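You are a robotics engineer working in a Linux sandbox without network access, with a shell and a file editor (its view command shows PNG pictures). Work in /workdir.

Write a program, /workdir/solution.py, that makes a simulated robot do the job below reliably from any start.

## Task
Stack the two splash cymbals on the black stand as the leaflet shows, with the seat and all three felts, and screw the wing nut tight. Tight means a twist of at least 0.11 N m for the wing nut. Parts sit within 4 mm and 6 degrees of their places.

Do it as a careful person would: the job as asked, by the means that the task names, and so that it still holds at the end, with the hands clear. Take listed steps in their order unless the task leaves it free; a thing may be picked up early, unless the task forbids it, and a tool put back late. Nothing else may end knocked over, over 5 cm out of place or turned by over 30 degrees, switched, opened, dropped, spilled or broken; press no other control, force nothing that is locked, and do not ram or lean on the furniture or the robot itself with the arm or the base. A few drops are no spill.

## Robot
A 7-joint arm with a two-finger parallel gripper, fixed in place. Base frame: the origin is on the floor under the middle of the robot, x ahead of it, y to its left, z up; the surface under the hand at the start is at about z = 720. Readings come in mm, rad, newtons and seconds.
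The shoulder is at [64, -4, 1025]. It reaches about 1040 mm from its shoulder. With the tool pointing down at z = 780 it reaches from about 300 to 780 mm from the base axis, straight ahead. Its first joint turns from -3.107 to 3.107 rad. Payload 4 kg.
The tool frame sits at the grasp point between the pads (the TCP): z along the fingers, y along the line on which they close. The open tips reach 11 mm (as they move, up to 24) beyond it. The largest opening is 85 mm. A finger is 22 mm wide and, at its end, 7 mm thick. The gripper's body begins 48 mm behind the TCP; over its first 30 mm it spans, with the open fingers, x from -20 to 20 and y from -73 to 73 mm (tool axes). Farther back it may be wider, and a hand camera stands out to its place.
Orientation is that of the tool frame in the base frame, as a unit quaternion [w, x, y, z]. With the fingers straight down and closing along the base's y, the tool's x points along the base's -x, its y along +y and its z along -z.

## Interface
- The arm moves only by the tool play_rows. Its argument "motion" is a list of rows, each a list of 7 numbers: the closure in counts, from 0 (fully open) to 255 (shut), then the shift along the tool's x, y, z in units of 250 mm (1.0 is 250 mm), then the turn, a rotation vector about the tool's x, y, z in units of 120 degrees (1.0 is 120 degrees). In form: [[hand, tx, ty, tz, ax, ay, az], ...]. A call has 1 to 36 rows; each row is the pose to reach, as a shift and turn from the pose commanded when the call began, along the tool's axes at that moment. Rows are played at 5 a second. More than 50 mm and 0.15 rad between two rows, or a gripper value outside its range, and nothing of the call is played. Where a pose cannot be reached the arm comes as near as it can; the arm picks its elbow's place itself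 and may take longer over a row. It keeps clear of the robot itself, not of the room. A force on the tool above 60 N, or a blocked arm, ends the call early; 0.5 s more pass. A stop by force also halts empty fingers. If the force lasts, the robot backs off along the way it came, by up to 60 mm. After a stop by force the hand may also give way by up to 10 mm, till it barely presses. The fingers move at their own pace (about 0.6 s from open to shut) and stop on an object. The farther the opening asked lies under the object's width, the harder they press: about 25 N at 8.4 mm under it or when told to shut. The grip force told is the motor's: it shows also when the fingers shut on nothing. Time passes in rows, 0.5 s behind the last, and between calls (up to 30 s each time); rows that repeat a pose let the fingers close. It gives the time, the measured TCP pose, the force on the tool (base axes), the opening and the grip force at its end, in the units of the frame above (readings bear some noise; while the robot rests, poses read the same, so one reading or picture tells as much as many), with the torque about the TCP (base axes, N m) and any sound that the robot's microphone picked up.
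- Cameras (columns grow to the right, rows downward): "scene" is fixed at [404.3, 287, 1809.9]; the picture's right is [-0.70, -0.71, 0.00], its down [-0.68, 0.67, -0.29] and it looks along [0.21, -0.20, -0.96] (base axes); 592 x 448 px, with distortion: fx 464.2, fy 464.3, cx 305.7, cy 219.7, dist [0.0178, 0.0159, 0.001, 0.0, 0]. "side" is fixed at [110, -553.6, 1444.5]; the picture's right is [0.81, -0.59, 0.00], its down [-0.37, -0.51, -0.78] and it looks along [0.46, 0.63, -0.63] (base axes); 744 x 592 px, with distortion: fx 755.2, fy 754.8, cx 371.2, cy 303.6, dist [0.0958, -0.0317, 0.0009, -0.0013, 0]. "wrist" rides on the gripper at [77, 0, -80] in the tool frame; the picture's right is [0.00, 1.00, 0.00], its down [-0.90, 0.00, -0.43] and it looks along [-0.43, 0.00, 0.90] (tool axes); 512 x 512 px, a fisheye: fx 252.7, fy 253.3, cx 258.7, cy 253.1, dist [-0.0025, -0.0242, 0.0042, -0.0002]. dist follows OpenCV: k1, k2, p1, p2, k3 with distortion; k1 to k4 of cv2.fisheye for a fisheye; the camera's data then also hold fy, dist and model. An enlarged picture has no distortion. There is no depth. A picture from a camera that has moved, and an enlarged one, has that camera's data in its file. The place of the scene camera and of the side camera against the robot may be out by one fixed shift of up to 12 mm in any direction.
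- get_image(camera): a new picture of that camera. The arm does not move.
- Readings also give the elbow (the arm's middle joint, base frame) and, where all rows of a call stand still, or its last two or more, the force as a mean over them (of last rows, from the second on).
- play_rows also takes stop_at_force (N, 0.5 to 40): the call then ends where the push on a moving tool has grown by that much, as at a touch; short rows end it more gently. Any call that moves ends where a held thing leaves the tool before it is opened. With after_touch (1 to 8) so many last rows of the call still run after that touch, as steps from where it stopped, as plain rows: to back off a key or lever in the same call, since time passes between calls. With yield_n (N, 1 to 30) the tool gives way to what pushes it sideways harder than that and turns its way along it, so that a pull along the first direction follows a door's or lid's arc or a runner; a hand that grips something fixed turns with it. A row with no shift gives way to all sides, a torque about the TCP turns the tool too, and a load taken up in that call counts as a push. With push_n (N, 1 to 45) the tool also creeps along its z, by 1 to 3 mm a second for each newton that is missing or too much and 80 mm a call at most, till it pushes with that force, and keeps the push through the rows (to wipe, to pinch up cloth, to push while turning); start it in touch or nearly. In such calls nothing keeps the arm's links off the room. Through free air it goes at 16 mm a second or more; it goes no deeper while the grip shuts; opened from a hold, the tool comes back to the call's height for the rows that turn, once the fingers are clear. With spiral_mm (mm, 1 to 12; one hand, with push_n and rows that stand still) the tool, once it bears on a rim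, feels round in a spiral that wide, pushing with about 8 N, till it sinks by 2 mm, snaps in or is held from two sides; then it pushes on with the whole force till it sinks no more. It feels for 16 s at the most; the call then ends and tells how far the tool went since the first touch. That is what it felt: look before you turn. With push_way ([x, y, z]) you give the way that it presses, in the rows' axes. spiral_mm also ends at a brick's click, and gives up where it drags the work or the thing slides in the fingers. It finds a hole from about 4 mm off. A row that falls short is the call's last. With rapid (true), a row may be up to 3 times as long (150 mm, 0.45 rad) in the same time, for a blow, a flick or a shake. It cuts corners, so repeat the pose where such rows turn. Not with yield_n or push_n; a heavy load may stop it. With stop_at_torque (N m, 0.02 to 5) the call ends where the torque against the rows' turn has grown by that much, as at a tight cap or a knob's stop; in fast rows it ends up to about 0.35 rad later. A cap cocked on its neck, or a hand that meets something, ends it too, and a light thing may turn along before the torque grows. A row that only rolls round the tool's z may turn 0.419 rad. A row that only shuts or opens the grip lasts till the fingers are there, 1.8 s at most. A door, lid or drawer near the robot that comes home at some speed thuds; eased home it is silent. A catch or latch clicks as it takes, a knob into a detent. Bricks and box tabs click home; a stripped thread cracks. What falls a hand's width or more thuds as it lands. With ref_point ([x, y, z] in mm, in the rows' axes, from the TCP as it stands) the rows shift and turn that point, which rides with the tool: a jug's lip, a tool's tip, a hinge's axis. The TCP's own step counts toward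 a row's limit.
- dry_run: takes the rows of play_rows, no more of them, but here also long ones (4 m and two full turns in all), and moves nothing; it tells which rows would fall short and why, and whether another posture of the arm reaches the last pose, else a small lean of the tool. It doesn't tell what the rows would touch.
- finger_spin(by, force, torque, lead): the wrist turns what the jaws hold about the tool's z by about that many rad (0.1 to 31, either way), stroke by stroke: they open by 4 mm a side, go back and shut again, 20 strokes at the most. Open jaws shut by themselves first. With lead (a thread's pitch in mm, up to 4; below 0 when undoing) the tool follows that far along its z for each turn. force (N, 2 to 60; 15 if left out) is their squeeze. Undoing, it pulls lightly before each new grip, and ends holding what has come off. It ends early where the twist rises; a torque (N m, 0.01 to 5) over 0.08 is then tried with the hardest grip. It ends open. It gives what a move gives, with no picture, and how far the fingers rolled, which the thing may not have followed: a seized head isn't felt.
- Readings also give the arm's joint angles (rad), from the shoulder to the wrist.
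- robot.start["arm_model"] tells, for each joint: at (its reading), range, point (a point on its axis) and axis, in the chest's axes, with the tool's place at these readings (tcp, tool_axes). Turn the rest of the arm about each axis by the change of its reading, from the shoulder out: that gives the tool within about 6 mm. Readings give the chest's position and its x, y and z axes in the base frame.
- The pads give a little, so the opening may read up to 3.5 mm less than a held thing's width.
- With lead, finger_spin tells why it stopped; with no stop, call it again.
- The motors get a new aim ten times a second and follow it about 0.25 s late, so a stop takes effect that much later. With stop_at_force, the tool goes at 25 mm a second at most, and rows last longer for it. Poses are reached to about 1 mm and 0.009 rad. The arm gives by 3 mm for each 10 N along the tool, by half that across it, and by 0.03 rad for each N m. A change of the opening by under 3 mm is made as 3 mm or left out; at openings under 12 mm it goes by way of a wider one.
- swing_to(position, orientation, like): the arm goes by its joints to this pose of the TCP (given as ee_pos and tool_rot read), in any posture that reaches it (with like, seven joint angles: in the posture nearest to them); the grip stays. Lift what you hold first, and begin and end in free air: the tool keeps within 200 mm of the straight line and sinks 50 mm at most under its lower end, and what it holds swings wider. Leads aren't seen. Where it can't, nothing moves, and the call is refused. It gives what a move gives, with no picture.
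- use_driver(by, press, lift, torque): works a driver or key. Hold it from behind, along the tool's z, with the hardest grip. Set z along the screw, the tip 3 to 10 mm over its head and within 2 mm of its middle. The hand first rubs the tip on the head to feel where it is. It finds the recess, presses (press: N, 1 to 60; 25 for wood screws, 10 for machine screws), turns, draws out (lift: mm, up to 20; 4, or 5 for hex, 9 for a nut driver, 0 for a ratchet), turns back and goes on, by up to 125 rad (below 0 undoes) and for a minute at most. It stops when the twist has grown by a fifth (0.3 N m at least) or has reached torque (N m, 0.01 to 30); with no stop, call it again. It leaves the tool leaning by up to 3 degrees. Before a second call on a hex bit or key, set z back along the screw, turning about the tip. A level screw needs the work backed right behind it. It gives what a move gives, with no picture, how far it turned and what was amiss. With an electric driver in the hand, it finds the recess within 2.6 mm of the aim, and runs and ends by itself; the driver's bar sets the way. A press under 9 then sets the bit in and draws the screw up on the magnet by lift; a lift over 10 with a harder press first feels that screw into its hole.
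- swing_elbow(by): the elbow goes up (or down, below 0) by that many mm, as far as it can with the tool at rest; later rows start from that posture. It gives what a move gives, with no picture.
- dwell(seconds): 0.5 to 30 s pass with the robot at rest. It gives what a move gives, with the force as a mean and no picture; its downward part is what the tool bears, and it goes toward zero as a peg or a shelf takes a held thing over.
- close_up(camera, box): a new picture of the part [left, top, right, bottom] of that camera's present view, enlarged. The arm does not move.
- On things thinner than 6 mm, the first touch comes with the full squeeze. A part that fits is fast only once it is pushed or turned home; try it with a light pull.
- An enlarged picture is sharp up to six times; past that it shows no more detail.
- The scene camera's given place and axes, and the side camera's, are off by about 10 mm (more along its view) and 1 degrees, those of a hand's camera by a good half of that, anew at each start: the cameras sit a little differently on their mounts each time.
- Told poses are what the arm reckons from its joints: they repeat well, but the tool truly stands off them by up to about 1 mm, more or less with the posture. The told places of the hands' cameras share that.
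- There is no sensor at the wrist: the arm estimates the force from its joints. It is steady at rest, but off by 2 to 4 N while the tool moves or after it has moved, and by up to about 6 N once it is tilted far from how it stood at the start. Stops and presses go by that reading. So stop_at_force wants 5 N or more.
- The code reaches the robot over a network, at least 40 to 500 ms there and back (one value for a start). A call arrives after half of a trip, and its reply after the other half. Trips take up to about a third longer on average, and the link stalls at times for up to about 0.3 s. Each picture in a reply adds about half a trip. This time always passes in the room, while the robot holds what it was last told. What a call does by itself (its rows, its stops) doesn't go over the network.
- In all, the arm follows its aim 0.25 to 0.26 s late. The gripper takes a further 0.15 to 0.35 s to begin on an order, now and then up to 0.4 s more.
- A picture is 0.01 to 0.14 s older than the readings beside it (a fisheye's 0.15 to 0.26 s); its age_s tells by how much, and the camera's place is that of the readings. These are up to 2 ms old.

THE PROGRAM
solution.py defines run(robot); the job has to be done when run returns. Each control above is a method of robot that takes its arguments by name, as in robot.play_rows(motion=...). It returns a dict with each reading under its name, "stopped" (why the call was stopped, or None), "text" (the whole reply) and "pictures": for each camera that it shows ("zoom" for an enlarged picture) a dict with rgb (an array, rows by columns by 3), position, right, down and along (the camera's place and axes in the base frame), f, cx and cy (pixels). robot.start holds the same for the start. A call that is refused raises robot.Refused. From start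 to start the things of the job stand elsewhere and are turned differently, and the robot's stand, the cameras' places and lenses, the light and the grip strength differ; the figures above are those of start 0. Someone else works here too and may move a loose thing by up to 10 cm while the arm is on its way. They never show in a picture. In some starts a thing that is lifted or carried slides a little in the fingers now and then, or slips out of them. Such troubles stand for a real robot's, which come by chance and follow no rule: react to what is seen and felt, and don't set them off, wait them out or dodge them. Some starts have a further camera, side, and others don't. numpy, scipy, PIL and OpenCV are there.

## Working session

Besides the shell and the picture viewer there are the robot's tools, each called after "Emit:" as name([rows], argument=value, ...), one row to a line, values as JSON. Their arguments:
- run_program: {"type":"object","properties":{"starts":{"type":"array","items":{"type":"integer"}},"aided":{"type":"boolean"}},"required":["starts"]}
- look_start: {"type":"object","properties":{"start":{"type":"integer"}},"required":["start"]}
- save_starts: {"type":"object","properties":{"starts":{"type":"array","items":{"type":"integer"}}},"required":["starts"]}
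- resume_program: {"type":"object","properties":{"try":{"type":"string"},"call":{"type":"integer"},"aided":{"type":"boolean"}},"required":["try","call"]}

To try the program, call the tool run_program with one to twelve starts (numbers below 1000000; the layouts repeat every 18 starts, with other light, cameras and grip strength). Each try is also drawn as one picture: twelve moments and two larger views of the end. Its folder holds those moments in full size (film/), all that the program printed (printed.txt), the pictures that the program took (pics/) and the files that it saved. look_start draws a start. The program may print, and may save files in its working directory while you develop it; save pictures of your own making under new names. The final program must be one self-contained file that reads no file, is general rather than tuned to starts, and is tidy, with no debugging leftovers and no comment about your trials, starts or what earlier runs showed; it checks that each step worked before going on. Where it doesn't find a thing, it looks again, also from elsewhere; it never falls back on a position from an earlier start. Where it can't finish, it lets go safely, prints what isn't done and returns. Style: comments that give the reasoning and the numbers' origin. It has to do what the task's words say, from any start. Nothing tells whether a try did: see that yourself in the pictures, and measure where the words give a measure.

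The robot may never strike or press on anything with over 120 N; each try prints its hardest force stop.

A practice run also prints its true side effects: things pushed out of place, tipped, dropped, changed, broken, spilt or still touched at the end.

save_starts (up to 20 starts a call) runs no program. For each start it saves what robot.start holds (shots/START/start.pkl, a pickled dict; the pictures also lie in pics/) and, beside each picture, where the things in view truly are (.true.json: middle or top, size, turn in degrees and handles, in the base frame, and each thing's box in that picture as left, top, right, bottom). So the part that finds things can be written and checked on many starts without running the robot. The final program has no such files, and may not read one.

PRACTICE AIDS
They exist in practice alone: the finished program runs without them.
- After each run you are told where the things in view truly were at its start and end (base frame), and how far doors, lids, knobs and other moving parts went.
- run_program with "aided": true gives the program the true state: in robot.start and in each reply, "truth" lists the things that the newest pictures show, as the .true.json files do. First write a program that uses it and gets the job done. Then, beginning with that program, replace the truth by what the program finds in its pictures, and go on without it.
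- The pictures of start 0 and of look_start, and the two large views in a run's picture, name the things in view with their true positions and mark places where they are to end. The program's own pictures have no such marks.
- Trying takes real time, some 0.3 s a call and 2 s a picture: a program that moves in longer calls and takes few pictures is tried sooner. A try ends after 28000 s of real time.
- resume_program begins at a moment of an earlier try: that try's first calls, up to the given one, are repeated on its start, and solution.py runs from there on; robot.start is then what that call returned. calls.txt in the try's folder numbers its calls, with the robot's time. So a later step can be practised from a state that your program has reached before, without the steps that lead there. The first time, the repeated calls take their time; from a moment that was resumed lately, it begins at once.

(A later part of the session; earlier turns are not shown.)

```bash
cd /workdir && ls && cat mk.sh && wc -l src/* && cat src/a_head.py src/a_parts.py
```

```text
dev_tail.py
devlib.py
exp.py
exp1.py
exp_post.py
lg.sh
lib0.py
m2.py
m3.py
main.py
meas.py
mk.sh
pics
runs
shots
sl.sh
solution.py
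src
src_v1
start0
t1.py
t10.py
t11.py
t2.py
t3.py
t4.py
t5.py
t6.py
t7.py
t8.py
t9.py
tmp
tools_m.py
x_felt.py
x_nut.py
#!/bin/bash
cd /workdir; cat src/*.py > main.py
if [ "$1" = final ]; then cp main.py solution.py; else cat main.py dev_tail.py $1 > solution.py; fi
python3 -c "import ast;ast.parse(open('solution.py').read())" && wc -l solution.py
   55 src/a_head.py
   45 src/a_parts.py
   81 src/b_view.py
  180 src/c_rings.py
   76 src/d_calib.py
  224 src/e_arm.py
  183 src/f_bench.py
  574 src/g_job.py
 1418 total
"""Stack two splash cymbals on their stand and tighten the wing nut.

The leaflet's order is: seat (disc down), felt, large cymbal (bell up), felt,
small cymbal (bell up), felt, wing nut.  Every part is a body of revolution, so
one routine finds them all: it fits their circular edges in the pictures.  A part
and the rod are measured in the same picture just before they meet, so that the
camera's errors and any slide in the fingers drop out.

Lengths are in mm and angles in degrees, unless a comment says otherwise.
"""
from copy import copy
from dataclasses import dataclass
from itertools import product

import cv2
import numpy as np
from scipy.optimize import least_squares
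from scipy.spatial.transform import Rotation

UP = np.array([0.0, 0.0, 1.0])
TABLE = 720.0                   # height of the table top, from the task's text


class Trouble(Exception):
    """A step did not go as it should."""


def rot(axis, degrees):
    return Rotation.from_euler(axis, degrees, degrees=True).as_matrix()


def rotvec(vector):
    return Rotation.from_rotvec(vector).as_matrix()


def unit(vector):
    return vector / np.linalg.norm(vector, axis=-1, keepdims=True)


def at(place, z):
    return np.array([place[0], place[1], z], float)


def gap(a, b):
    """Distance between two places, seen from above."""
    return float(np.hypot(a[0] - b[0], a[1] - b[1]))


def bearing(vector):
    return float(np.degrees(np.arctan2(vector[1], vector[0])))


def wrap(angle, period=360.0):
    return (angle + period / 2) % period - period / 2


# ---------------------------------------------------------------- the parts
# All sizes were measured in enlarged pictures.  Heights count from a part's foot, the face
# that it rests on; a cymbal's foot is the underside of its bell.

WHOLE, NEAR = "whole", "near half"


@dataclass(frozen=True)
class Part:
    name: str
    rings: tuple                # circular edges: (radius, height, how much of it shows)
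    solids: tuple               # cylinders that enclose it: (radius, from, to)
    rise: float = 0.0           # how much higher the next part lies on the stack
    width: float = 0.0          # where the jaws take it
    opening: float = 0.0        # of the jaws, to go round it
    tips: float = 0.0           # height of the finger tips when they hold it

    @property
    def radius(self):
        return max(radius for radius, _, _ in self.solids)


STAND = Part("stand", ((69.7, 9.0, WHOLE), (12.4, 85.0, WHOLE)),
             ((70, 0, 12), (40, 0, 20), (13, 0, 85), (6, 0, 151)), rise=85.0)
ROD_TIP = ((3.15, 0.0, WHOLE),)
ROD_TOP = TABLE + 151.0
SLEEVE_TOP = TABLE + 131.0      # of the seat, once it is on the stand
PITCH = 1.25                    # of the rod's thread
REST = Part("rest", (), ((50, 0, 15), (17, 0, 70), (6, 0, 80)), rise=69.6)

SEAT = Part("seat", ((20.0, 8.0, WHOLE), (6.25, 46.0, WHOLE), (4.55, 46.0, WHOLE), (20.0, 0.0, NEAR)),
            ((20, 0, 8), (6.5, 0, 46)), rise=8.0, width=12.5, opening=30, tips=20)
FELT = Part("felt", ((19.0, 12.7, WHOLE), (7.5, 12.7, WHOLE), (19.0, 0.0, NEAR)),
            ((19, 0, 13),), rise=12.7, width=38, opening=54, tips=3.5)
NUT = Part("wing nut", ((10.55, 17.0, WHOLE), (4.3, 17.0, WHOLE)),
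           ((11, 0, 17), (26, 4, 25)), width=22, opening=38, tips=3.0)
WING = ((10.0, 17.0), (15.0, 25.2), (22.5, 25.0), (25.0, 21.5), (23.6, 10.0))     # (radius, height)
LARGE = Part("large cymbal", ((100.0, -21.0, WHOLE), (7.5, 1.3, WHOLE)),
             ((100, -22, -17), (75, -18, -13), (39, -14, 2)), rise=1.5)
SMALL = Part("small cymbal", ((76.0, -18.0, WHOLE), (7.5, 1.3, WHOLE)),
             ((76, -19, -13), (39, -14, 2)), rise=1.5)
CYMBALS = (LARGE, SMALL)
ORDER = (SEAT, FELT, LARGE, FELT, SMALL, FELT, NUT)
```

```bash
cd /workdir && cat src/b_view.py src/c_rings.py
```

```text
# ---------------------------------------------------------------- pictures

class View:
    """A picture with its lens and the pose of its camera."""

    def __init__(self, picture, mount=np.zeros(6)):
        self.picture = picture
        self.colours = np.asarray(picture["rgb"], np.float32)[..., :3]
        told = np.column_stack([picture[k] for k in ("right", "down", "along")])
        # mount: the camera's shift and turn (rad) from where it is told to be.
        self.position = np.asarray(picture["position"], float) + told @ mount[:3]
        self.axes = told @ rotvec(mount[3:])

    def project(self, points):
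        """Pixels of points of the base frame."""
        lens = self.picture
        x, y, z = np.moveaxis((np.asarray(points, float) - self.position) @ self.axes, -1, 0)
        if lens.get("model") == "fisheye":
            r = np.maximum(np.hypot(x, y), 1e-9)
            t = np.minimum(np.arctan2(r, z), 1.5)
            scale = t * np.polyval([*lens["dist"][::-1], 1], t * t) / r
            a, b = x * scale, y * scale
        else:
            a, b = x / np.maximum(z, 1e-3), y / np.maximum(z, 1e-3)
            if lens.get("dist") is not None:
                k1, k2, p1, p2, k3 = lens["dist"]
                q = np.minimum(a * a + b * b, 2.0)
                scale = np.polyval([k3, k2, k1, 1], q)
                a, b = (a * scale + 2 * p1 * a * b + p2 * (q + 2 * a * a),
                        b * scale + 2 * p2 * a * b + p1 * (q + 2 * b * b))
        return np.stack([lens["f"] * a + lens["cx"],
                         (lens.get("fy") or lens["f"]) * b + lens["cy"]], -1)

    def slide(self, point, z):
        """The point at another height that shows in the same pixel."""
        return self.position + (point - self.position) * (z - self.position[2]) / (point[2] - self.position[2])

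    def unsquashed(self, pose, ratio):
        """The view as if what the jaws have squashed to a share of its width were round again."""
        view, across = copy(self), pose.axes[:, 1]
        view.axes = self.axes + (ratio - 1) * np.outer(across, across @ self.axes)
        view.position = self.position + (1 / ratio - 1) * across * (across @ (self.position - pose.position))
        return view

    def holds(self, pixels, margin=2):
        """Which pixels lie in the picture; a fisheye's corners are black."""
        height, width = self.colours.shape[:2]
        inside = ((pixels >= margin) & (pixels <= (width - 1 - margin, height - 1 - margin))).all(-1)
        if self.picture.get("model") == "fisheye":
            centre = (self.picture["cx"], self.picture["cy"])
            inside &= np.linalg.norm(pixels - centre, axis=-1) < 0.5 * width - margin
        return inside

    def plan(self, points):
        """The colours at a grid of points, and which of them are in view."""
        pixels = self.project(points)
        return sample(self.colours, pixels), self.holds(pixels)


def sample(image, pixels):
    """Interpolated values of an image at an array (rows, columns, 2) of pixels."""
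    return cv2.remap(image, pixels.astype(np.float32), None, cv2.INTER_LINEAR,
                     borderMode=cv2.BORDER_REPLICATE)


def grid(centre, half, step):
    """A level grid of points; rows run along x and columns along y."""
    dx, dy = (np.arange(-h, h + step / 2, step) for h in np.broadcast_to(half, 2))
    x, y = np.meshgrid(centre[0] + dx, centre[1] + dy, indexing="ij")
    return np.stack([x, y, np.full_like(x, centre[2])], -1)


def blur(image, sigma):
    return cv2.GaussianBlur(image, (0, 0), sigma)


def disc(radius):
    size = 2 * int(round(radius)) + 1
    return cv2.getStructuringElement(cv2.MORPH_ELLIPSE, (size, size))


# ---------------------------------------------------------------- fitting circular edges

def tone(colours):
    """Compressed colours, so that edges in shade count as much as lit ones."""
    return np.log(colours + 30.0)


def edge_directions(colours):
    """Per pixel (cos, sin) of twice the edge's angle, fading out for faint edges."""
    image = blur(tone(colours), 0.8)
    gx = cv2.Sobel(image, cv2.CV_32F, 0, 1, scale=1 / 8)
    gy = cv2.Sobel(image, cv2.CV_32F, 1, 0, scale=1 / 8)
    xx, yy, xy = (gx * gx).sum(-1), (gy * gy).sum(-1), (gx * gy).sum(-1)
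    total = xx + yy + 0.05 ** 2          # 5 % per step lies well above the grain
    return (xx - yy) / total, 2 * xy / total


def ring_scores(view, rings, centre, half, step):
    """For each place of a level grid, how well an upright part there explains the picture."""
    whole = [(r, h) for r, h, seen in rings if seen == WHOLE and r > 2.5 * step]
    total = 0.0
    for radius, height in whole:
        pad = int(radius / step) + 3
        points = grid(centre + height * UP, np.add(half, pad * step), step)
        colours, inside = view.plan(points)
        x, y = np.mgrid[-pad:pad + 1, -pad:pad + 1]
        band = np.exp(-(np.hypot(x, y) - radius / step) ** 2)
        twice = 2 * np.arctan2(y, x)
        for field, wave in zip(edge_directions(colours), (np.cos(twice), np.sin(twice))):
            kernel = (band * wave / band.sum()).astype(np.float32)
            total = total + cv2.filter2D(field * inside, -1, kernel)[pad:-pad, pad:-pad]
    return total / len(whole), grid(centre, half, step)


def peaks(scores, points, count, apart):
    """The best places of a score map, at least so far apart, with their scores."""
    scores = scores.copy()
    for _ in range(count):
        best = np.unravel_index(np.argmax(scores), scores.shape)
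        yield points[best], float(scores[best])
        scores[np.linalg.norm(points - points[best], axis=-1) < apart] = -np.inf


class Fit:
    """Where a part is: the middle of its foot, its axis, and the share of its edges seen there."""

    def __init__(self, foot, axis=UP, support=0.0):
        self.foot, self.axis, self.support = np.array(foot, float), np.array(axis, float), support

    @property
    def tilt(self):
        return float(np.degrees(np.arccos(np.clip(self.axis[2], -1, 1))))

    def point(self, height):
        return self.foot + height * self.axis


def ring_points(fit, radius, height, count=72):
    """Points round a ring of a part, and the outward directions there."""
    first = unit(np.cross([0.0, 1.0, 0.0], fit.axis))
    turn = np.linspace(0, 2 * np.pi, count, endpoint=False)[:, None]
    spokes = np.cos(turn) * first + np.sin(turn) * np.cross(fit.axis, first)
    return fit.point(height) + radius * spokes, spokes


def ring_offsets(view, ring, fit, reach):
    """Look across one ring for its edge.  Per point: how it moves with the part's pose, how far
    off the edge is (both in mm across the line of sight), how clear it is, and a pixel's size."""
    radius, height, seen = ring
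    points, spokes = ring_points(fit, radius, height, 72 if radius < 30 else 144)
    facing = (spokes * unit(view.position - points)).sum(1)
    pixels = view.project(points)
    keep = view.holds(pixels, 4) & ((seen == WHOLE) | (facing > 0.05))
    if keep.sum() < 3:
        return None
    points, spokes, pixels = points[keep], spokes[keep], pixels[keep]
    shifts = np.stack([view.project(points + e) - pixels for e in np.eye(3)], -1)
    along = unit(np.einsum("nij,nj->ni", shifts, np.cross(fit.axis, spokes)))
    normal = along[:, ::-1] * (1, -1)
    pixel = np.sqrt(2 / (shifts ** 2).sum((1, 2)))

    reach = max(reach, 2.0 * pixel.mean())
    step = max(0.6 * pixel.mean(), reach / 16)
    offsets = np.arange(-reach - 2 * step, reach + 2.5 * step, step)
    lines = pixels[:, None] + offsets[None, :, None] * (normal / pixel[:, None])[:, None]
    profile = cv2.GaussianBlur(tone(sample(view.colours, lines)), (5, 1), 1.0)
    slope = np.linalg.norm(np.gradient(profile, axis=1), axis=-1)
    crest = np.zeros_like(slope, bool)
    crest[:, 1:-1] = (slope[:, 1:-1] >= slope[:, :-2]) & (slope[:, 1:-1] > slope[:, 2:])
    # Of several edges on a line, a clear one near the expected place is the right one.
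    merit = crest * np.sqrt(slope) * np.exp(-0.5 * (offsets / (0.6 * reach)) ** 2)
    rows, best = np.arange(len(points)), np.clip(merit.argmax(1), 1, len(offsets) - 2)
    before, top, after = (slope[rows, best + k] for k in (-1, 0, 1))
    found = offsets[best] + step * np.clip(
        0.5 * (before - after) / np.minimum(before - 2 * top + after, -1e-9), -1, 1)
    clear = crest[rows, best] * top ** 2 / (top ** 2 + 0.015 ** 2)

    moves = np.einsum("ni,nij->nj", normal, shifts) * pixel[:, None]
    lever = np.cross(points - fit.foot, moves)
    return np.column_stack([moves, lever[:, 1], -lever[:, 0]]), found, clear, pixel


def fit_rings(views, rings, start, reach=2.0, sideways=50.0, height=0.01, tilt=0.01):
    """Refine a part's pose; sideways, height and tilt say how far it may be off the start's."""
    fit = Fit(start.foot, start.axis)
    prior = 1 / np.array([sideways, sideways, height, np.radians(tilt), np.radians(tilt)])
    for width in (reach, reach, reach / 2, reach / 2, 0.7, 0.7):
        parts = [ring_offsets(view, ring, fit, width) for view in views for ring in rings]
        parts = [p for p in parts if p]
        if not parts:
            return Fit(start.foot, start.axis)
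        jacobian, found, clear, pixel = (np.concatenate(p) for p in zip(*parts))
        tolerance = np.maximum(0.3, 0.5 * pixel)
        so_far = np.r_[fit.foot - start.foot, (fit.axis - start.axis)[:2]]
        change = np.zeros(5)
        for scale in (max(width, 1.0) / 0.3, max(width, 1.0) / 0.6, 1.5, 1, 1):
            misfit = (found - jacobian @ change) / tolerance
            weight = clear / (1 + (misfit / scale) ** 2) ** 2 / (4 * tolerance) ** 2
            change = np.linalg.solve(jacobian.T * weight @ jacobian + np.diag(prior ** 2),
                                     jacobian.T * weight @ found - prior ** 2 * so_far)
        support = float(np.mean(clear * (np.abs(misfit) < 1.3)))
        fit = Fit(fit.foot + change[:3], unit(fit.axis + [*change[3:], 0]), support)
    return fit


def find(view, rings, guess, search, tilt=0.01, height=None):
    """The best fit of a part that stands about as guessed, within a search distance.

    The camera's errors change a part's apparent size by up to 3 %.  So unless the height itself
    is asked for, the distance is left free, and the fit then slid to the guess's height."""
    step = min(2.0, min(radius for radius, _, _ in rings) / 6)
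    scores, points = ring_scores(view, rings, guess.foot, search, step)
    freedom = height or 0.03 * np.linalg.norm(view.position - guess.foot)
    fits = [fit_rings([view], rings, Fit(place, guess.axis), max(1.0, 1.5 * step, 0.04 * rings[0][0]),
                      height=freedom, tilt=tilt) for place, _ in peaks(scores, points, 3, 4 * step)]
    best = max(fits, key=lambda fit: fit.support)
    return best if height else Fit(view.slide(best.foot, guess.foot[2]), best.axis, best.support)


def strokes(corners, count=4):
    """Short pieces (n, 2, 3) of the line through some corners."""
    points = np.concatenate([np.linspace(a, b, count + 1) for a, b in zip(corners, corners[1:])])
    pieces = np.stack([points[:-1], points[1:]], 1)
    return pieces[np.ptp(pieces, axis=1).any(1)]


def stroke_scores(view, pieces, slack):
    """For each set of short lines (sets, n, 2, 3), how well the picture's edges run along them."""
    pixels = view.project(pieces)
    right, down = np.moveaxis(pixels[:, :, 1] - pixels[:, :, 0], -1, 0)
    length = np.hypot(right, down) + 1e-6
    pixel = np.linalg.norm(pieces[0, 0, 0] - view.position) / view.picture["f"]
    field = sample(blur(np.dstack(edge_directions(view.colours)), slack / pixel), pixels.mean(2))
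    along = field[..., 0] * (right ** 2 - down ** 2) - field[..., 1] * 2 * right * down
    return (along / length).sum(1) / length.sum(1)


def wing_strokes():
    return np.concatenate([strokes([(end * r, face, z) for r, z in WING])
                           for end in (1, -1) for face in (2.5, -2.5)])


def wing_bearing(view, nut):
    """The direction of an upright nut's wings."""
    angles = np.arange(0.0, 180, 2)
    outlines = np.array([nut.foot + wing_strokes() @ rot("z", angle).T for angle in angles])
    return float(angles[stroke_scores(view, outlines, 0.5).argmax()])


def ring_tone(view, fit, radius, height):
    """The typical red, green and blue tone round a ring of a part."""
    return np.median(tone(view.plan(ring_points(fit, radius, height)[0][None])[0][0]), axis=0)


def is_red(view, fit):
    """Felt is about 0.8 redder than green in tone, grey things about 0."""
    red, green, blue = ring_tone(view, fit, 13.0, 12.7)
    return red - green > 0.35 and green - blue < 0.25
```

```bash
cd /workdir && cat src/e_arm.py
```

```text
# ---------------------------------------------------------------- poses and reach

class Pose:
    """A place of the TCP and the tool's axes there."""

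    def __init__(self, position, axes):
        self.position, self.axes = np.array(position, float), np.array(axes, float)

    def moved(self, shift):
        return Pose(self.position + shift, self.axes)

    def back(self, distance):
        return self.moved(-distance * self.axes[:, 2])

    def lifted(self, z):
        return Pose(at(self.position, z), self.axes)

    def rolled(self, degrees):
        return Pose(self.position, self.axes @ rot("z", degrees))

    def outside(self, points):
        """Points of the tool frame, in the base frame."""
        return points @ self.axes.T + self.position

    def inside(self, points):
        return (points - self.position) @ self.axes

    def is_near(self, other, distance, degrees):
        return (np.linalg.norm(other.position - self.position) < distance
                and Rotation.from_matrix(self.axes.T @ other.axes).magnitude() < np.radians(degrees))

    def steps(self, goal, pace=40.0, turn=7.5):
        """Evenly spaced poses on the straight way to a goal, which is the last of them."""
        shift = goal.position - self.position
        spin = Rotation.from_matrix(self.axes.T @ goal.axes).as_rotvec()
        count = int(max(np.linalg.norm(shift) / pace, np.degrees(np.linalg.norm(spin)) / turn)) + 1
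        shares = np.arange(1, count + 1)[:, None] / count
        return [Pose(self.position + k * shift, self.axes @ r) for k, r in zip(shares, rotvec(shares * spin))]


def from_above(yaw, lean=0.0, roll=180.0):
    """Fingers down, leaning toward yaw; with roll 180 the camera is on the side of yaw."""
    return rot("z", yaw) @ rot("y", 180 - lean) @ rot("z", roll)


def from_aside(yaw, pitch, flip):
    """Fingers toward yaw and pitched down, one above the other; flip 1 has the camera on the left."""
    return rot("z", yaw) @ rot("y", pitch) @ np.array([[0, 0, 1], [flip, 0, 0], [0, flip, 0]])


# The arm, after robot.start["arm_model"]: shoulder, link lengths, and joint ranges (rad) less
# a margin.  The plans keep the elbow straight above the line from shoulder to wrist.
SHOULDER = np.array([60.0, 0.0, 1025.0])
UPPER_ARM, FOREARM, HAND = 420.8, 314.4, 309.5
JOINTS_FROM = np.array([-2.0, -1.5, -1.0, 0.3, -2.8, -1.92, -2.8])
JOINTS_TO = np.array([2.0, 2.0, 1.0, 2.44, 2.8, 1.92, 2.8])


def posture(poses):
    """Joint angles for each pose; the wrist bends down for grips from above, else up."""
    axes = np.array([p.axes for p in poses])
    wrist = np.array([p.position for p in poses]) - HAND * axes[:, :, 2] - SHOULDER
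    swing = np.arctan2(wrist[:, 1], wrist[:, 0])
    cosine = ((wrist ** 2).sum(1) - UPPER_ARM ** 2 - FOREARM ** 2) / (2 * UPPER_ARM * FOREARM)
    elbow = np.arccos(np.clip(cosine, -1, 1))
    lift = (np.arctan2(np.hypot(wrist[:, 0], wrist[:, 1]), wrist[:, 2])
            - np.arctan2(FOREARM * np.sin(elbow), UPPER_ARM + FOREARM * np.cos(elbow)))
    forearm = Rotation.from_euler("ZY", np.column_stack([swing, lift + elbow])).as_matrix()
    rest = forearm.transpose(0, 2, 1) @ axes
    bend = np.where(axes[:, 2, 2] < -0.5, 1.0, -1.0)
    return np.column_stack([
        swing, lift, 0 * lift, elbow, -np.arctan2(bend * rest[:, 1, 2], bend * rest[:, 0, 2]),
        bend * np.arccos(np.clip(rest[:, 2, 2], -1, 1)),
        np.arctan2(bend * rest[:, 2, 1], bend * rest[:, 2, 0])])


def joint_margin(poses):
    """How far (rad) the joints stay inside their ranges at these poses; below 0 they don't."""
    joints = posture(poses)
    return float(np.minimum(joints - JOINTS_FROM, JOINTS_TO - joints).min())


def tool_pose(q):
    """The pose that seven joint angles give."""
    upper = Rotation.from_euler("ZYZ", [q[0], q[1], -q[2]]).as_matrix()
    fore = upper @ rotvec([0, q[3], 0])
    axes = fore @ Rotation.from_euler("ZYZ", [-q[4], q[5], np.pi - q[6]]).as_matrix()
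    return Pose(SHOULDER + UPPER_ARM * upper[:, 2] + FOREARM * fore[:, 2] + HAND * axes[:, 2], axes)


def swing_path(*postures):
    """The poses that the tool passes when the joints turn evenly from posture to posture."""
    return [tool_pose(q) for a, b in zip(postures, postures[1:]) for q in np.linspace(a, b, 16)]


def tip_reach(opening):
    """How far the finger tips stand beyond the TCP: 24 when shut, 11 when wide open."""
    return 24.0 - 13.0 * (opening / 85.0) ** 3


def hand_points(opening):
    """Points on the hand's surface in the tool frame, from the task's text and pictures of it."""
    half, tip, knuckle = opening / 2, tip_reach(opening), min(62 + 0.17 * opening, 73)
    outline = np.array([(11, half, tip - 37), (11, half, tip), (11, half + 7, tip), (11, half + 12.5, tip - 7),
                        (11, half + 12.5, tip - 37), (14, min(half + 32, 73), tip - 51), (20, knuckle, -62),
                        (20, knuckle, -80), (30, 40, -100)])
    edge = np.concatenate([np.linspace(a, b, 5) for a, b in zip(outline, outline[1:])])
    points = [edge * (x, y, 1) for x in (-1, -0.33, 0.33, 1) for y in (-1, 1)]
    boxes = (((-20, -37, -60), (20, 37, -48)), ((40, -15, -117), (98, 15, -84)),     # palm, camera
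             ((-54, -17, -121), (-34, 17, -84)), ((20, -45, -165), (80, 45, -138)))  # plug, wrist module
    for low, high in boxes:
        points.append(np.stack(np.meshgrid(*np.linspace(low, high, 4).T), -1).reshape(-1, 3))
    points += [ring_points(Fit([0, 0, z]), 46, 0, 12)[0] for z in range(-350, -90, 25)]
    return np.concatenate(points)


def part_points(part, fit):
    return np.concatenate([ring_points(fit, radius, height, 12 if radius < 30 else 36)[0]
                           for radius, *heights in part.solids for height in heights])


# ---------------------------------------------------------------- the robot

class Arm:
    """Motion in absolute poses, on top of the robot's relative rows."""

    def __init__(self, robot):
        self.robot = robot
        self.opening = 85.0
        self.read(robot.start)

    def read(self, reply):
        w, x, y, z = reply["tool_rot"]
        self.reply = reply
        self.pose = self.aim = Pose(reply["ee_pos"], Rotation.from_quat([x, y, z, w]).as_matrix())

    def play(self, poses, openings=None, **limits):
        """Pass through poses, a row each.  Tells whether a touch that was asked for stopped it."""
        openings = np.broadcast_to(self.opening if openings is None else openings, len(poses))
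        for first in range(0, len(poses), 36):
            batch, start = poses[first:first + 36], self.aim
            rows = [[255 * (1 - opening / 85), *start.inside(pose.position) / 250,
                     *Rotation.from_matrix(start.axes.T @ pose.axes).as_rotvec(degrees=True) / 120]
                    for pose, opening in zip(batch, openings[first:])]
            self.opening = float(openings[first + len(batch) - 1])
            self.read(self.robot.play_rows(motion=np.round(rows, 5).tolist(), **limits))
            if self.reply["stopped"]:
                if limits and "left the tool" not in self.reply["stopped"]:
                    return True
                raise Trouble(self.reply["stopped"])
            if "push_n" in limits:
                continue
            miss = self.pose.position - batch[-1].position
            if np.linalg.norm(miss) > 8:
                raise Trouble("the arm fell short of its pose")
            # Rows count from the commanded pose, which readings show only through a scatter.
            twist = Rotation.from_matrix(batch[-1].axes.T @ self.pose.axes).as_rotvec()
            self.aim = Pose(batch[-1].position + 0.25 * miss, batch[-1].axes @ rotvec(0.25 * twist))
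        return False

    def move(self, *goals, pace=40.0, opening=None):
        """Go through free air; a last row at rest lets the arm settle for a picture."""
        path = [self.aim]
        for goal in goals:
            path += path[-1].steps(goal, pace)
        self.play(path[1:] + path[-1:], opening)

    def feel(self, goal, force=6.0, pace=5.0):
        """Go slowly; tells whether something was met on the way."""
        return self.play(self.aim.steps(goal, pace), stop_at_force=force)

    def grip(self, opening):
        try:
            self.play([self.aim] * 3, opening)
        except Trouble:         # a felt that gives way is at times reported as lost
            self.play([self.aim] * 3, opening)

    def swing(self, goal):
        """Go by the joints, which also puts the elbow where the plans expect it.  Tells if it could."""
        x, y, z, w = Rotation.from_matrix(goal.axes).as_quat().tolist()
        try:
            self.read(self.robot.swing_to(position=goal.position.tolist(), orientation=[w, x, y, z],
                                          like=posture([goal])[0].tolist()))
        except self.robot.Refused:
            return False
        if self.reply["stopped"]:
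            raise Trouble(self.reply["stopped"])
        return True

    @property
    def width(self):
        return self.reply["gripper_width"]

    @property
    def twist(self):
        """Torque against a clockwise turn (N m); it bears an offset, so only its changes count."""
        return self.reply["torque"][2]


class Eyes:
    """Pictures from the hand camera and the scene camera, with their corrections."""

    def __init__(self, robot, arm):
        self.robot, self.arm, self.home = robot, arm, arm.pose
        self.mount = {"wrist": np.zeros(6), "scene": np.zeros(6)}

    def wide(self, camera="wrist"):
        return View(self.robot.get_image(camera=camera)["pictures"][camera], self.mount[camera])

    def close(self, spots, radius, camera="wrist"):
        """An enlarged picture that takes in everything within a radius of some spots."""
        lens = View(self.robot.start["pictures"][camera], self.mount[camera])
        points = np.concatenate([ring_points(Fit(spot), radius, 0, 16)[0] for spot in np.atleast_2d(spots)])
        if camera == "wrist":
            points = self.home.outside(self.arm.pose.inside(points))
        pixels = lens.project(points)
        size = np.array(lens.colours.shape[1::-1])
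        half = np.maximum(np.ptp(pixels, axis=0) / 2, size / 14)     # sharp up to six times
        middle = np.clip((pixels.max(0) + pixels.min(0)) / 2, size / 14, size * 13 / 14)
        box = np.r_[np.maximum(middle - half, 0), np.minimum(middle + half, size)]
        reply = self.robot.close_up(camera=camera, box=[int(round(v)) for v in box])
        return View(reply["pictures"]["zoom"], self.mount[camera])
```

```bash
cd /workdir && cat src/d_calib.py src/f_bench.py
```

```text
# ---------------------------------------------------------------- the table and the hand camera

WORK = (np.array([640.0, 0.0, TABLE]), (440, 560))     # middle and half size of what the arm reaches


def bare_table(colours, inside, step):
    """Where a plan view shows nothing but the table: smooth, and about as green as most of it."""
    shade = tone(blur(colours, 1.0))
    rough = np.sqrt(sum((np.gradient(shade, axis=k) ** 2).sum(-1) for k in (0, 1))) / step
    green = shade[..., 1] - shade[..., 0]
    smooth = inside & (rough < 0.02)
    usual = np.median(green[smooth & (green > np.percentile(green[smooth], 40))])
    return smooth & (green > usual - 0.11)


def table_matches(first, second, step=1.5, size=32, slack=8):
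    """Pairs of table points at which two views show the same patch of the marbling."""
    points = grid(WORK[0], (360, 400), step)
    grain, clean = [], []
    for view in (first, second):
        colours, inside = view.plan(points)
        bare = cv2.erode(bare_table(colours, inside, step).astype(np.uint8), disc(6 / step))
        light = np.log(colours.sum(-1) + 30)
        weight = bare.astype(np.float32)
        smooth = [blur(light * weight, s) / (blur(weight, s) + 1e-6) for s in (1.0, 4.0)]
        grain.append((smooth[0] - smooth[1]) * weight)
        clean.append(weight)
    pairs = []
    for i in range(slack, points.shape[0] - size - slack, size // 2):
        for j in range(slack, points.shape[1] - size - slack, size // 2):
            patch = np.s_[i:i + size, j:j + size]
            if min(clean[0][patch].mean(), clean[1][patch].mean()) < 0.9:
                continue
            around = grain[1][i - slack:i + size + slack, j - slack:j + size + slack]
            match = cv2.matchTemplate(around, grain[0][patch], cv2.TM_CCOEFF_NORMED)
            a, b = np.unravel_index(match.argmax(), match.shape)
            if match[a, b] < 0.55 or not (0 < a < 2 * slack and 0 < b < 2 * slack):
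                continue
            slope = np.array([match[a + 1, b] - match[a - 1, b], match[a, b + 1] - match[a, b - 1]]) / 2
            mixed = (match[a + 1, b + 1] - match[a + 1, b - 1] - match[a - 1, b + 1] + match[a - 1, b - 1]) / 4
            curve = np.array([[match[a + 1, b] + match[a - 1, b] - 2 * match[a, b], mixed],
                              [mixed, match[a, b + 1] + match[a, b - 1] - 2 * match[a, b]]])
            if np.linalg.eigvalsh(curve)[1] > -0.02:
                continue
            shift = np.array([a, b]) - slack - np.linalg.solve(curve, slope)
            here = points[patch].mean((0, 1))
            pairs.append([here, here + step * np.array([*shift, 0])])
    return np.reshape(pairs, (-1, 2, 3))


def calibrate(pictures):
    """The hand camera's mount: the one with which all pictures put the marbling in the same place."""
    mount = np.zeros(6)
    spread = np.r_[[6.0] * 3, np.radians([0.7] * 3)]       # what the task says it may be off by
    for slack in (12, 4):
        views = [View(p, mount) for p in pictures]
        seen = []
        for i, j in zip(*np.triu_indices(len(views), 1)):
            pairs = table_matches(views[i], views[j], slack=slack)
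            seen.append([(k, (pairs[:, n] - views[k].position) @ views[k].axes) for n, k in enumerate((i, j))])

        def misfit(trial):
            moved = [View(p, trial) for p in pictures]
            apart = []
            for both in seen:
                ends = []
                for k, rays in both:
                    rays = rays @ moved[k].axes.T
                    ends.append(rays[:, :2] * (TABLE - moved[k].position[2]) / rays[:, 2:] + moved[k].position[:2])
                apart.append((ends[0] - ends[1]).ravel())
            return np.concatenate([*apart, 0.3 * trial / spread])

        for scale in (3.0, 0.5):
            mount = least_squares(misfit, mount, x_scale=spread, loss="cauchy", f_scale=scale).x
    return mount

# ---------------------------------------------------------------- what stands where

@dataclass(eq=False)
class Thing:
    part: Part
    fit: Fit
    wings: float = 0.0          # the nut's direction


def cylinders(part, foot):
    return [(foot[0], foot[1], radius, foot[2] + low, foot[2] + high) for radius, low, high in part.solids]


class Bench:
    """The things on the table, as last seen."""

    MAP_STEP = 2.0
    LEAFLET_TOP = TABLE + 275.0

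    def __init__(self, eyes):
        self.eyes = eyes
        self.stand = None       # place of the rod
        self.stack = []         # the parts that are on it
        self.things = []        # the parts that are not, the cymbals on their rests included
        self.rests = {}
        self.points = grid(*WORK, self.MAP_STEP)
        self.seen = np.zeros(self.points.shape[:2], bool)
        self.bare = np.zeros_like(self.seen)
        self.to_wall = np.full(self.seen.shape, 500, np.float32)
        self.to_edge = np.full(self.seen.shape, 500, np.float32)

    def every(self, part):
        return [thing for thing in self.things if thing.part is part]

    def level(self, count=None):
        """Height of the foot of the part that follows so many on the stack; by default, of the next."""
        return TABLE + STAND.rise + sum(part.rise for part in self.stack[:count])

    def solids(self, without=None):
        found = [c for rest in self.rests.values() for c in cylinders(REST, rest)]
        found += [c for thing in self.things if thing is not without for c in cylinders(thing.part, thing.fit.foot)]
        if self.stand is not None:
            found += cylinders(STAND, self.stand)
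            found += [c for k, part in enumerate(self.stack) for c in cylinders(part, at(self.stand, self.level(k)))]
        return np.reshape(found, (-1, 5))

    def lookup(self, chart, points):
        cells = (points[..., 1::-1] - self.points[0, 0, 1::-1]) / self.MAP_STEP
        return sample(chart, cells.reshape(1, -1, 2))[0]

    def room(self, poses, body, without=None):
        """The least distance between points that ride with the tool and anything on the table."""
        points = np.concatenate([pose.outside(body) for pose in poses])
        if points[:, 2].min() < TABLE + 1:
            return -99.0
        points = points[points[:, 2] < self.LEAFLET_TOP][:32000]
        if not len(points):
            return 99.0
        least = min(99.0, float(self.lookup(self.to_wall, points).min()))
        points = points[points[:, 2] < ROD_TOP + 40]
        for x, y, radius, low, high in self.solids(without) if len(points) else ():
            beside = np.hypot(points[:, 0] - x, points[:, 1] - y) - radius
            least = min(least, np.maximum(beside, np.abs(points[:, 2] - (low + high) / 2) - (high - low) / 2).min())
        return float(least)

    def covered(self, view, margin):
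        """Which table points the known things and the hand hide from a camera."""
        cover = np.zeros(self.seen.shape, np.uint8)
        spots = [(at((x, y), z), radius) for x, y, radius, low, high in self.solids()
                 for z in np.linspace(low, high, int((high - low) / 8) + 2)]
        if view.picture.get("model") == "fisheye":
            fingers = hand_points(self.eyes.arm.opening)
            spots += [(point, 2.0) for point in self.eyes.arm.pose.outside(fingers[fingers[:, 2] > -30])]
        for spot, radius in spots:
            scale = (view.position[2] - TABLE) / max(view.position[2] - spot[2], 20)
            cell = (view.position + scale * (spot - view.position) - self.points[0, 0]) / self.MAP_STEP
            cv2.circle(cover, (int(cell[1]), int(cell[0])), int((scale * radius + margin) / self.MAP_STEP), 1, -1)
        return cover > 0

    def update(self, view):
        """Take in a wide picture: follow the things that have moved and add those that are new."""
        colours, inside = view.plan(self.points)
        bare = bare_table(colours, inside, self.MAP_STEP)
        share = cv2.blur(bare.astype(np.float32), (11, 11))
        self.things = [thing for thing in self.things
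                       if self.lookup(share, view.slide(thing.fit.point(10), TABLE))[0] < 0.8]
        self.find_stand(view)
        for cymbal in CYMBALS:
            if cymbal not in self.stack:
                self.find_cymbal(view, cymbal)
        self.chart(view, bare, inside)
        self.find_felts(view)
        self.find_grey_parts(view, colours, bare, inside)

    def outlines(self, view, ring, z, count):
        scores, points = ring_scores(view, [ring], at(WORK[0], z), WORK[1], 3.0)
        return [(Fit(place), score) for place, score in peaks(scores, points, count, 15)]

    def find_stand(self, view):
        """By its dark base, or by the large cymbal once that covers it."""
        part, z = (LARGE, self.level(ORDER.index(LARGE))) if LARGE in self.stack else (STAND, TABLE)
        guesses = [] if self.stand is None else [Fit(at(self.stand, z))]
        for fit, score in self.outlines(view, part.rings[0], z, 6):
            darker = np.mean(ring_tone(view, fit, 85, 0) - ring_tone(view, fit, 55, 12))
            if score > 0.35 and (darker > 0.2 or part is LARGE):
                guesses.append(fit)
        for guess in guesses:
            fit = find(self.eyes.close(guess.point(part.rings[0][1]), part.radius + 15), part.rings[:1], guess, 6)
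            if fit.support > 0.55:
                # A place measured from close by is kept, unless the stand has clearly left it.
                if self.stand is None or gap(fit.foot, self.stand) > 9:
                    self.stand = at(fit.foot, TABLE)
                return

    def find_cymbal(self, view, part):
        for fit, score in self.outlines(view, part.rings[0], TABLE + REST.rise, 1):
            red, _, blue = ring_tone(view, fit, 0.7 * part.radius, -15)
            fit = fit_rings([view], part.rings[:1], fit, 4.0)
            if score > 0.55 and red - blue > 0.1:
                self.things = [thing for thing in self.things if thing.part is not part] + [Thing(part, fit)]
                self.rests[part] = at(fit.foot, TABLE)

    def chart(self, view, bare, inside):
        """What is neither bare table nor a known thing, and is large, counts as tall: the leaflet."""
        self.seen |= inside & ~self.covered(view, 10)
        self.bare |= cv2.morphologyEx(bare.astype(np.uint8), cv2.MORPH_OPEN, disc(4)) > 0
        _, labels, sizes, _ = cv2.connectedComponentsWithStats(self.bare.astype(np.uint8))
        top = np.argwhere(labels == 1 + sizes[1:, cv2.CC_STAT_AREA].argmax())[:, ::-1]
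        table = np.zeros(self.seen.shape, np.uint8)
        cv2.fillConvexPoly(table, cv2.boxPoints(cv2.minAreaRect(top.astype(np.float32))).astype(np.int32), 1)
        self.to_edge = cv2.distanceTransform(table, cv2.DIST_L2, 5) * self.MAP_STEP
        for x, y, radius, _, _ in self.solids():
            self.bare |= np.hypot(self.points[..., 0] - x, self.points[..., 1] - y) < radius
        other = (self.seen & ~self.bare & (self.to_edge > 20)).astype(np.uint8)
        walls = cv2.dilate(cv2.erode(other, disc(35 / self.MAP_STEP)), disc(52 / self.MAP_STEP)) & other
        self.to_wall = np.minimum(cv2.distanceTransform(1 - walls, cv2.DIST_L2, 5) * self.MAP_STEP, 500)

    def is_open_table(self, place):
        return self.lookup(self.to_wall, place)[0] > 5 and self.lookup(self.to_edge, place)[0] > 10

    def note(self, thing):
        self.things = [old for old in self.things if old.part is not thing.part
                       or (thing.part is FELT and gap(old.fit.foot, thing.fit.foot) > 30)] + [thing]

    def find_felts(self, view):
        scores, points = ring_scores(view, FELT.rings, *WORK, 1.5)
        stacked = [view.slide(at(self.stand, self.level(k) + 12), TABLE + 12)
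                   for k in range(len(self.stack) + 1) if self.stand is not None]
        for place, score in peaks(scores, points, 6, 25):
            fit = Fit(place)
            on_stack = any(gap(spot, place) < 15 for spot in stacked[1:])
            if score > 0.6 and is_red(view, fit) and self.is_open_table(place) and not on_stack:
                self.note(Thing(FELT, fit_rings([view], FELT.rings, fit)))

    def find_grey_parts(self, view, colours, bare, inside):
        """The seat and the nut are too small for a wide picture: enlarge each unexplained speck."""
        missing = [part for part in (SEAT, NUT) if part not in self.stack and not self.every(part)]
        shade = tone(colours)
        sharp = np.linalg.norm(blur(shade, 0.7) - blur(shade, 3.0), axis=-1)
        open_table = inside & ~self.covered(view, 8) & (self.to_wall > 8) & (self.to_edge > 15)
        specks = blur(sharp * (open_table & ~bare), 5.0)
        for place, strength in peaks(specks, self.points, 6, 45):
            if not missing or strength < 0.015:
                break
            close = self.eyes.close(place, 50)
            fits = [Thing(part, find(close, part.rings, Fit(place), 30)) for part in missing]
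            best = max(fits, key=lambda thing: thing.fit.support)
            if best.fit.support > 0.55 and not is_red(close, best.fit):
                best.wings = wing_bearing(close, best.fit)
                self.note(best)
                missing.remove(best.part)

    def free_spot(self, near):
        """The closest place with room all round for the hand, in easy reach."""
        points = self.points[::5, ::5].reshape(-1, 3)
        space = np.minimum(self.lookup(self.to_wall, points), self.lookup(self.to_edge, points) + 30)
        for x, y, radius, _, _ in [*self.solids(), *cylinders(LARGE, self.stand)]:
            space = np.minimum(space, np.hypot(points[:, 0] - x, points[:, 1] - y) - radius)
        reach = np.linalg.norm(points[:, :2] - SHOULDER[:2], axis=1)
        cost = np.linalg.norm(points - near, axis=1) - 20 * np.minimum(space, 75)
        return points[np.where((reach > 360) & (reach < 640), cost, np.inf).argmin()]
```

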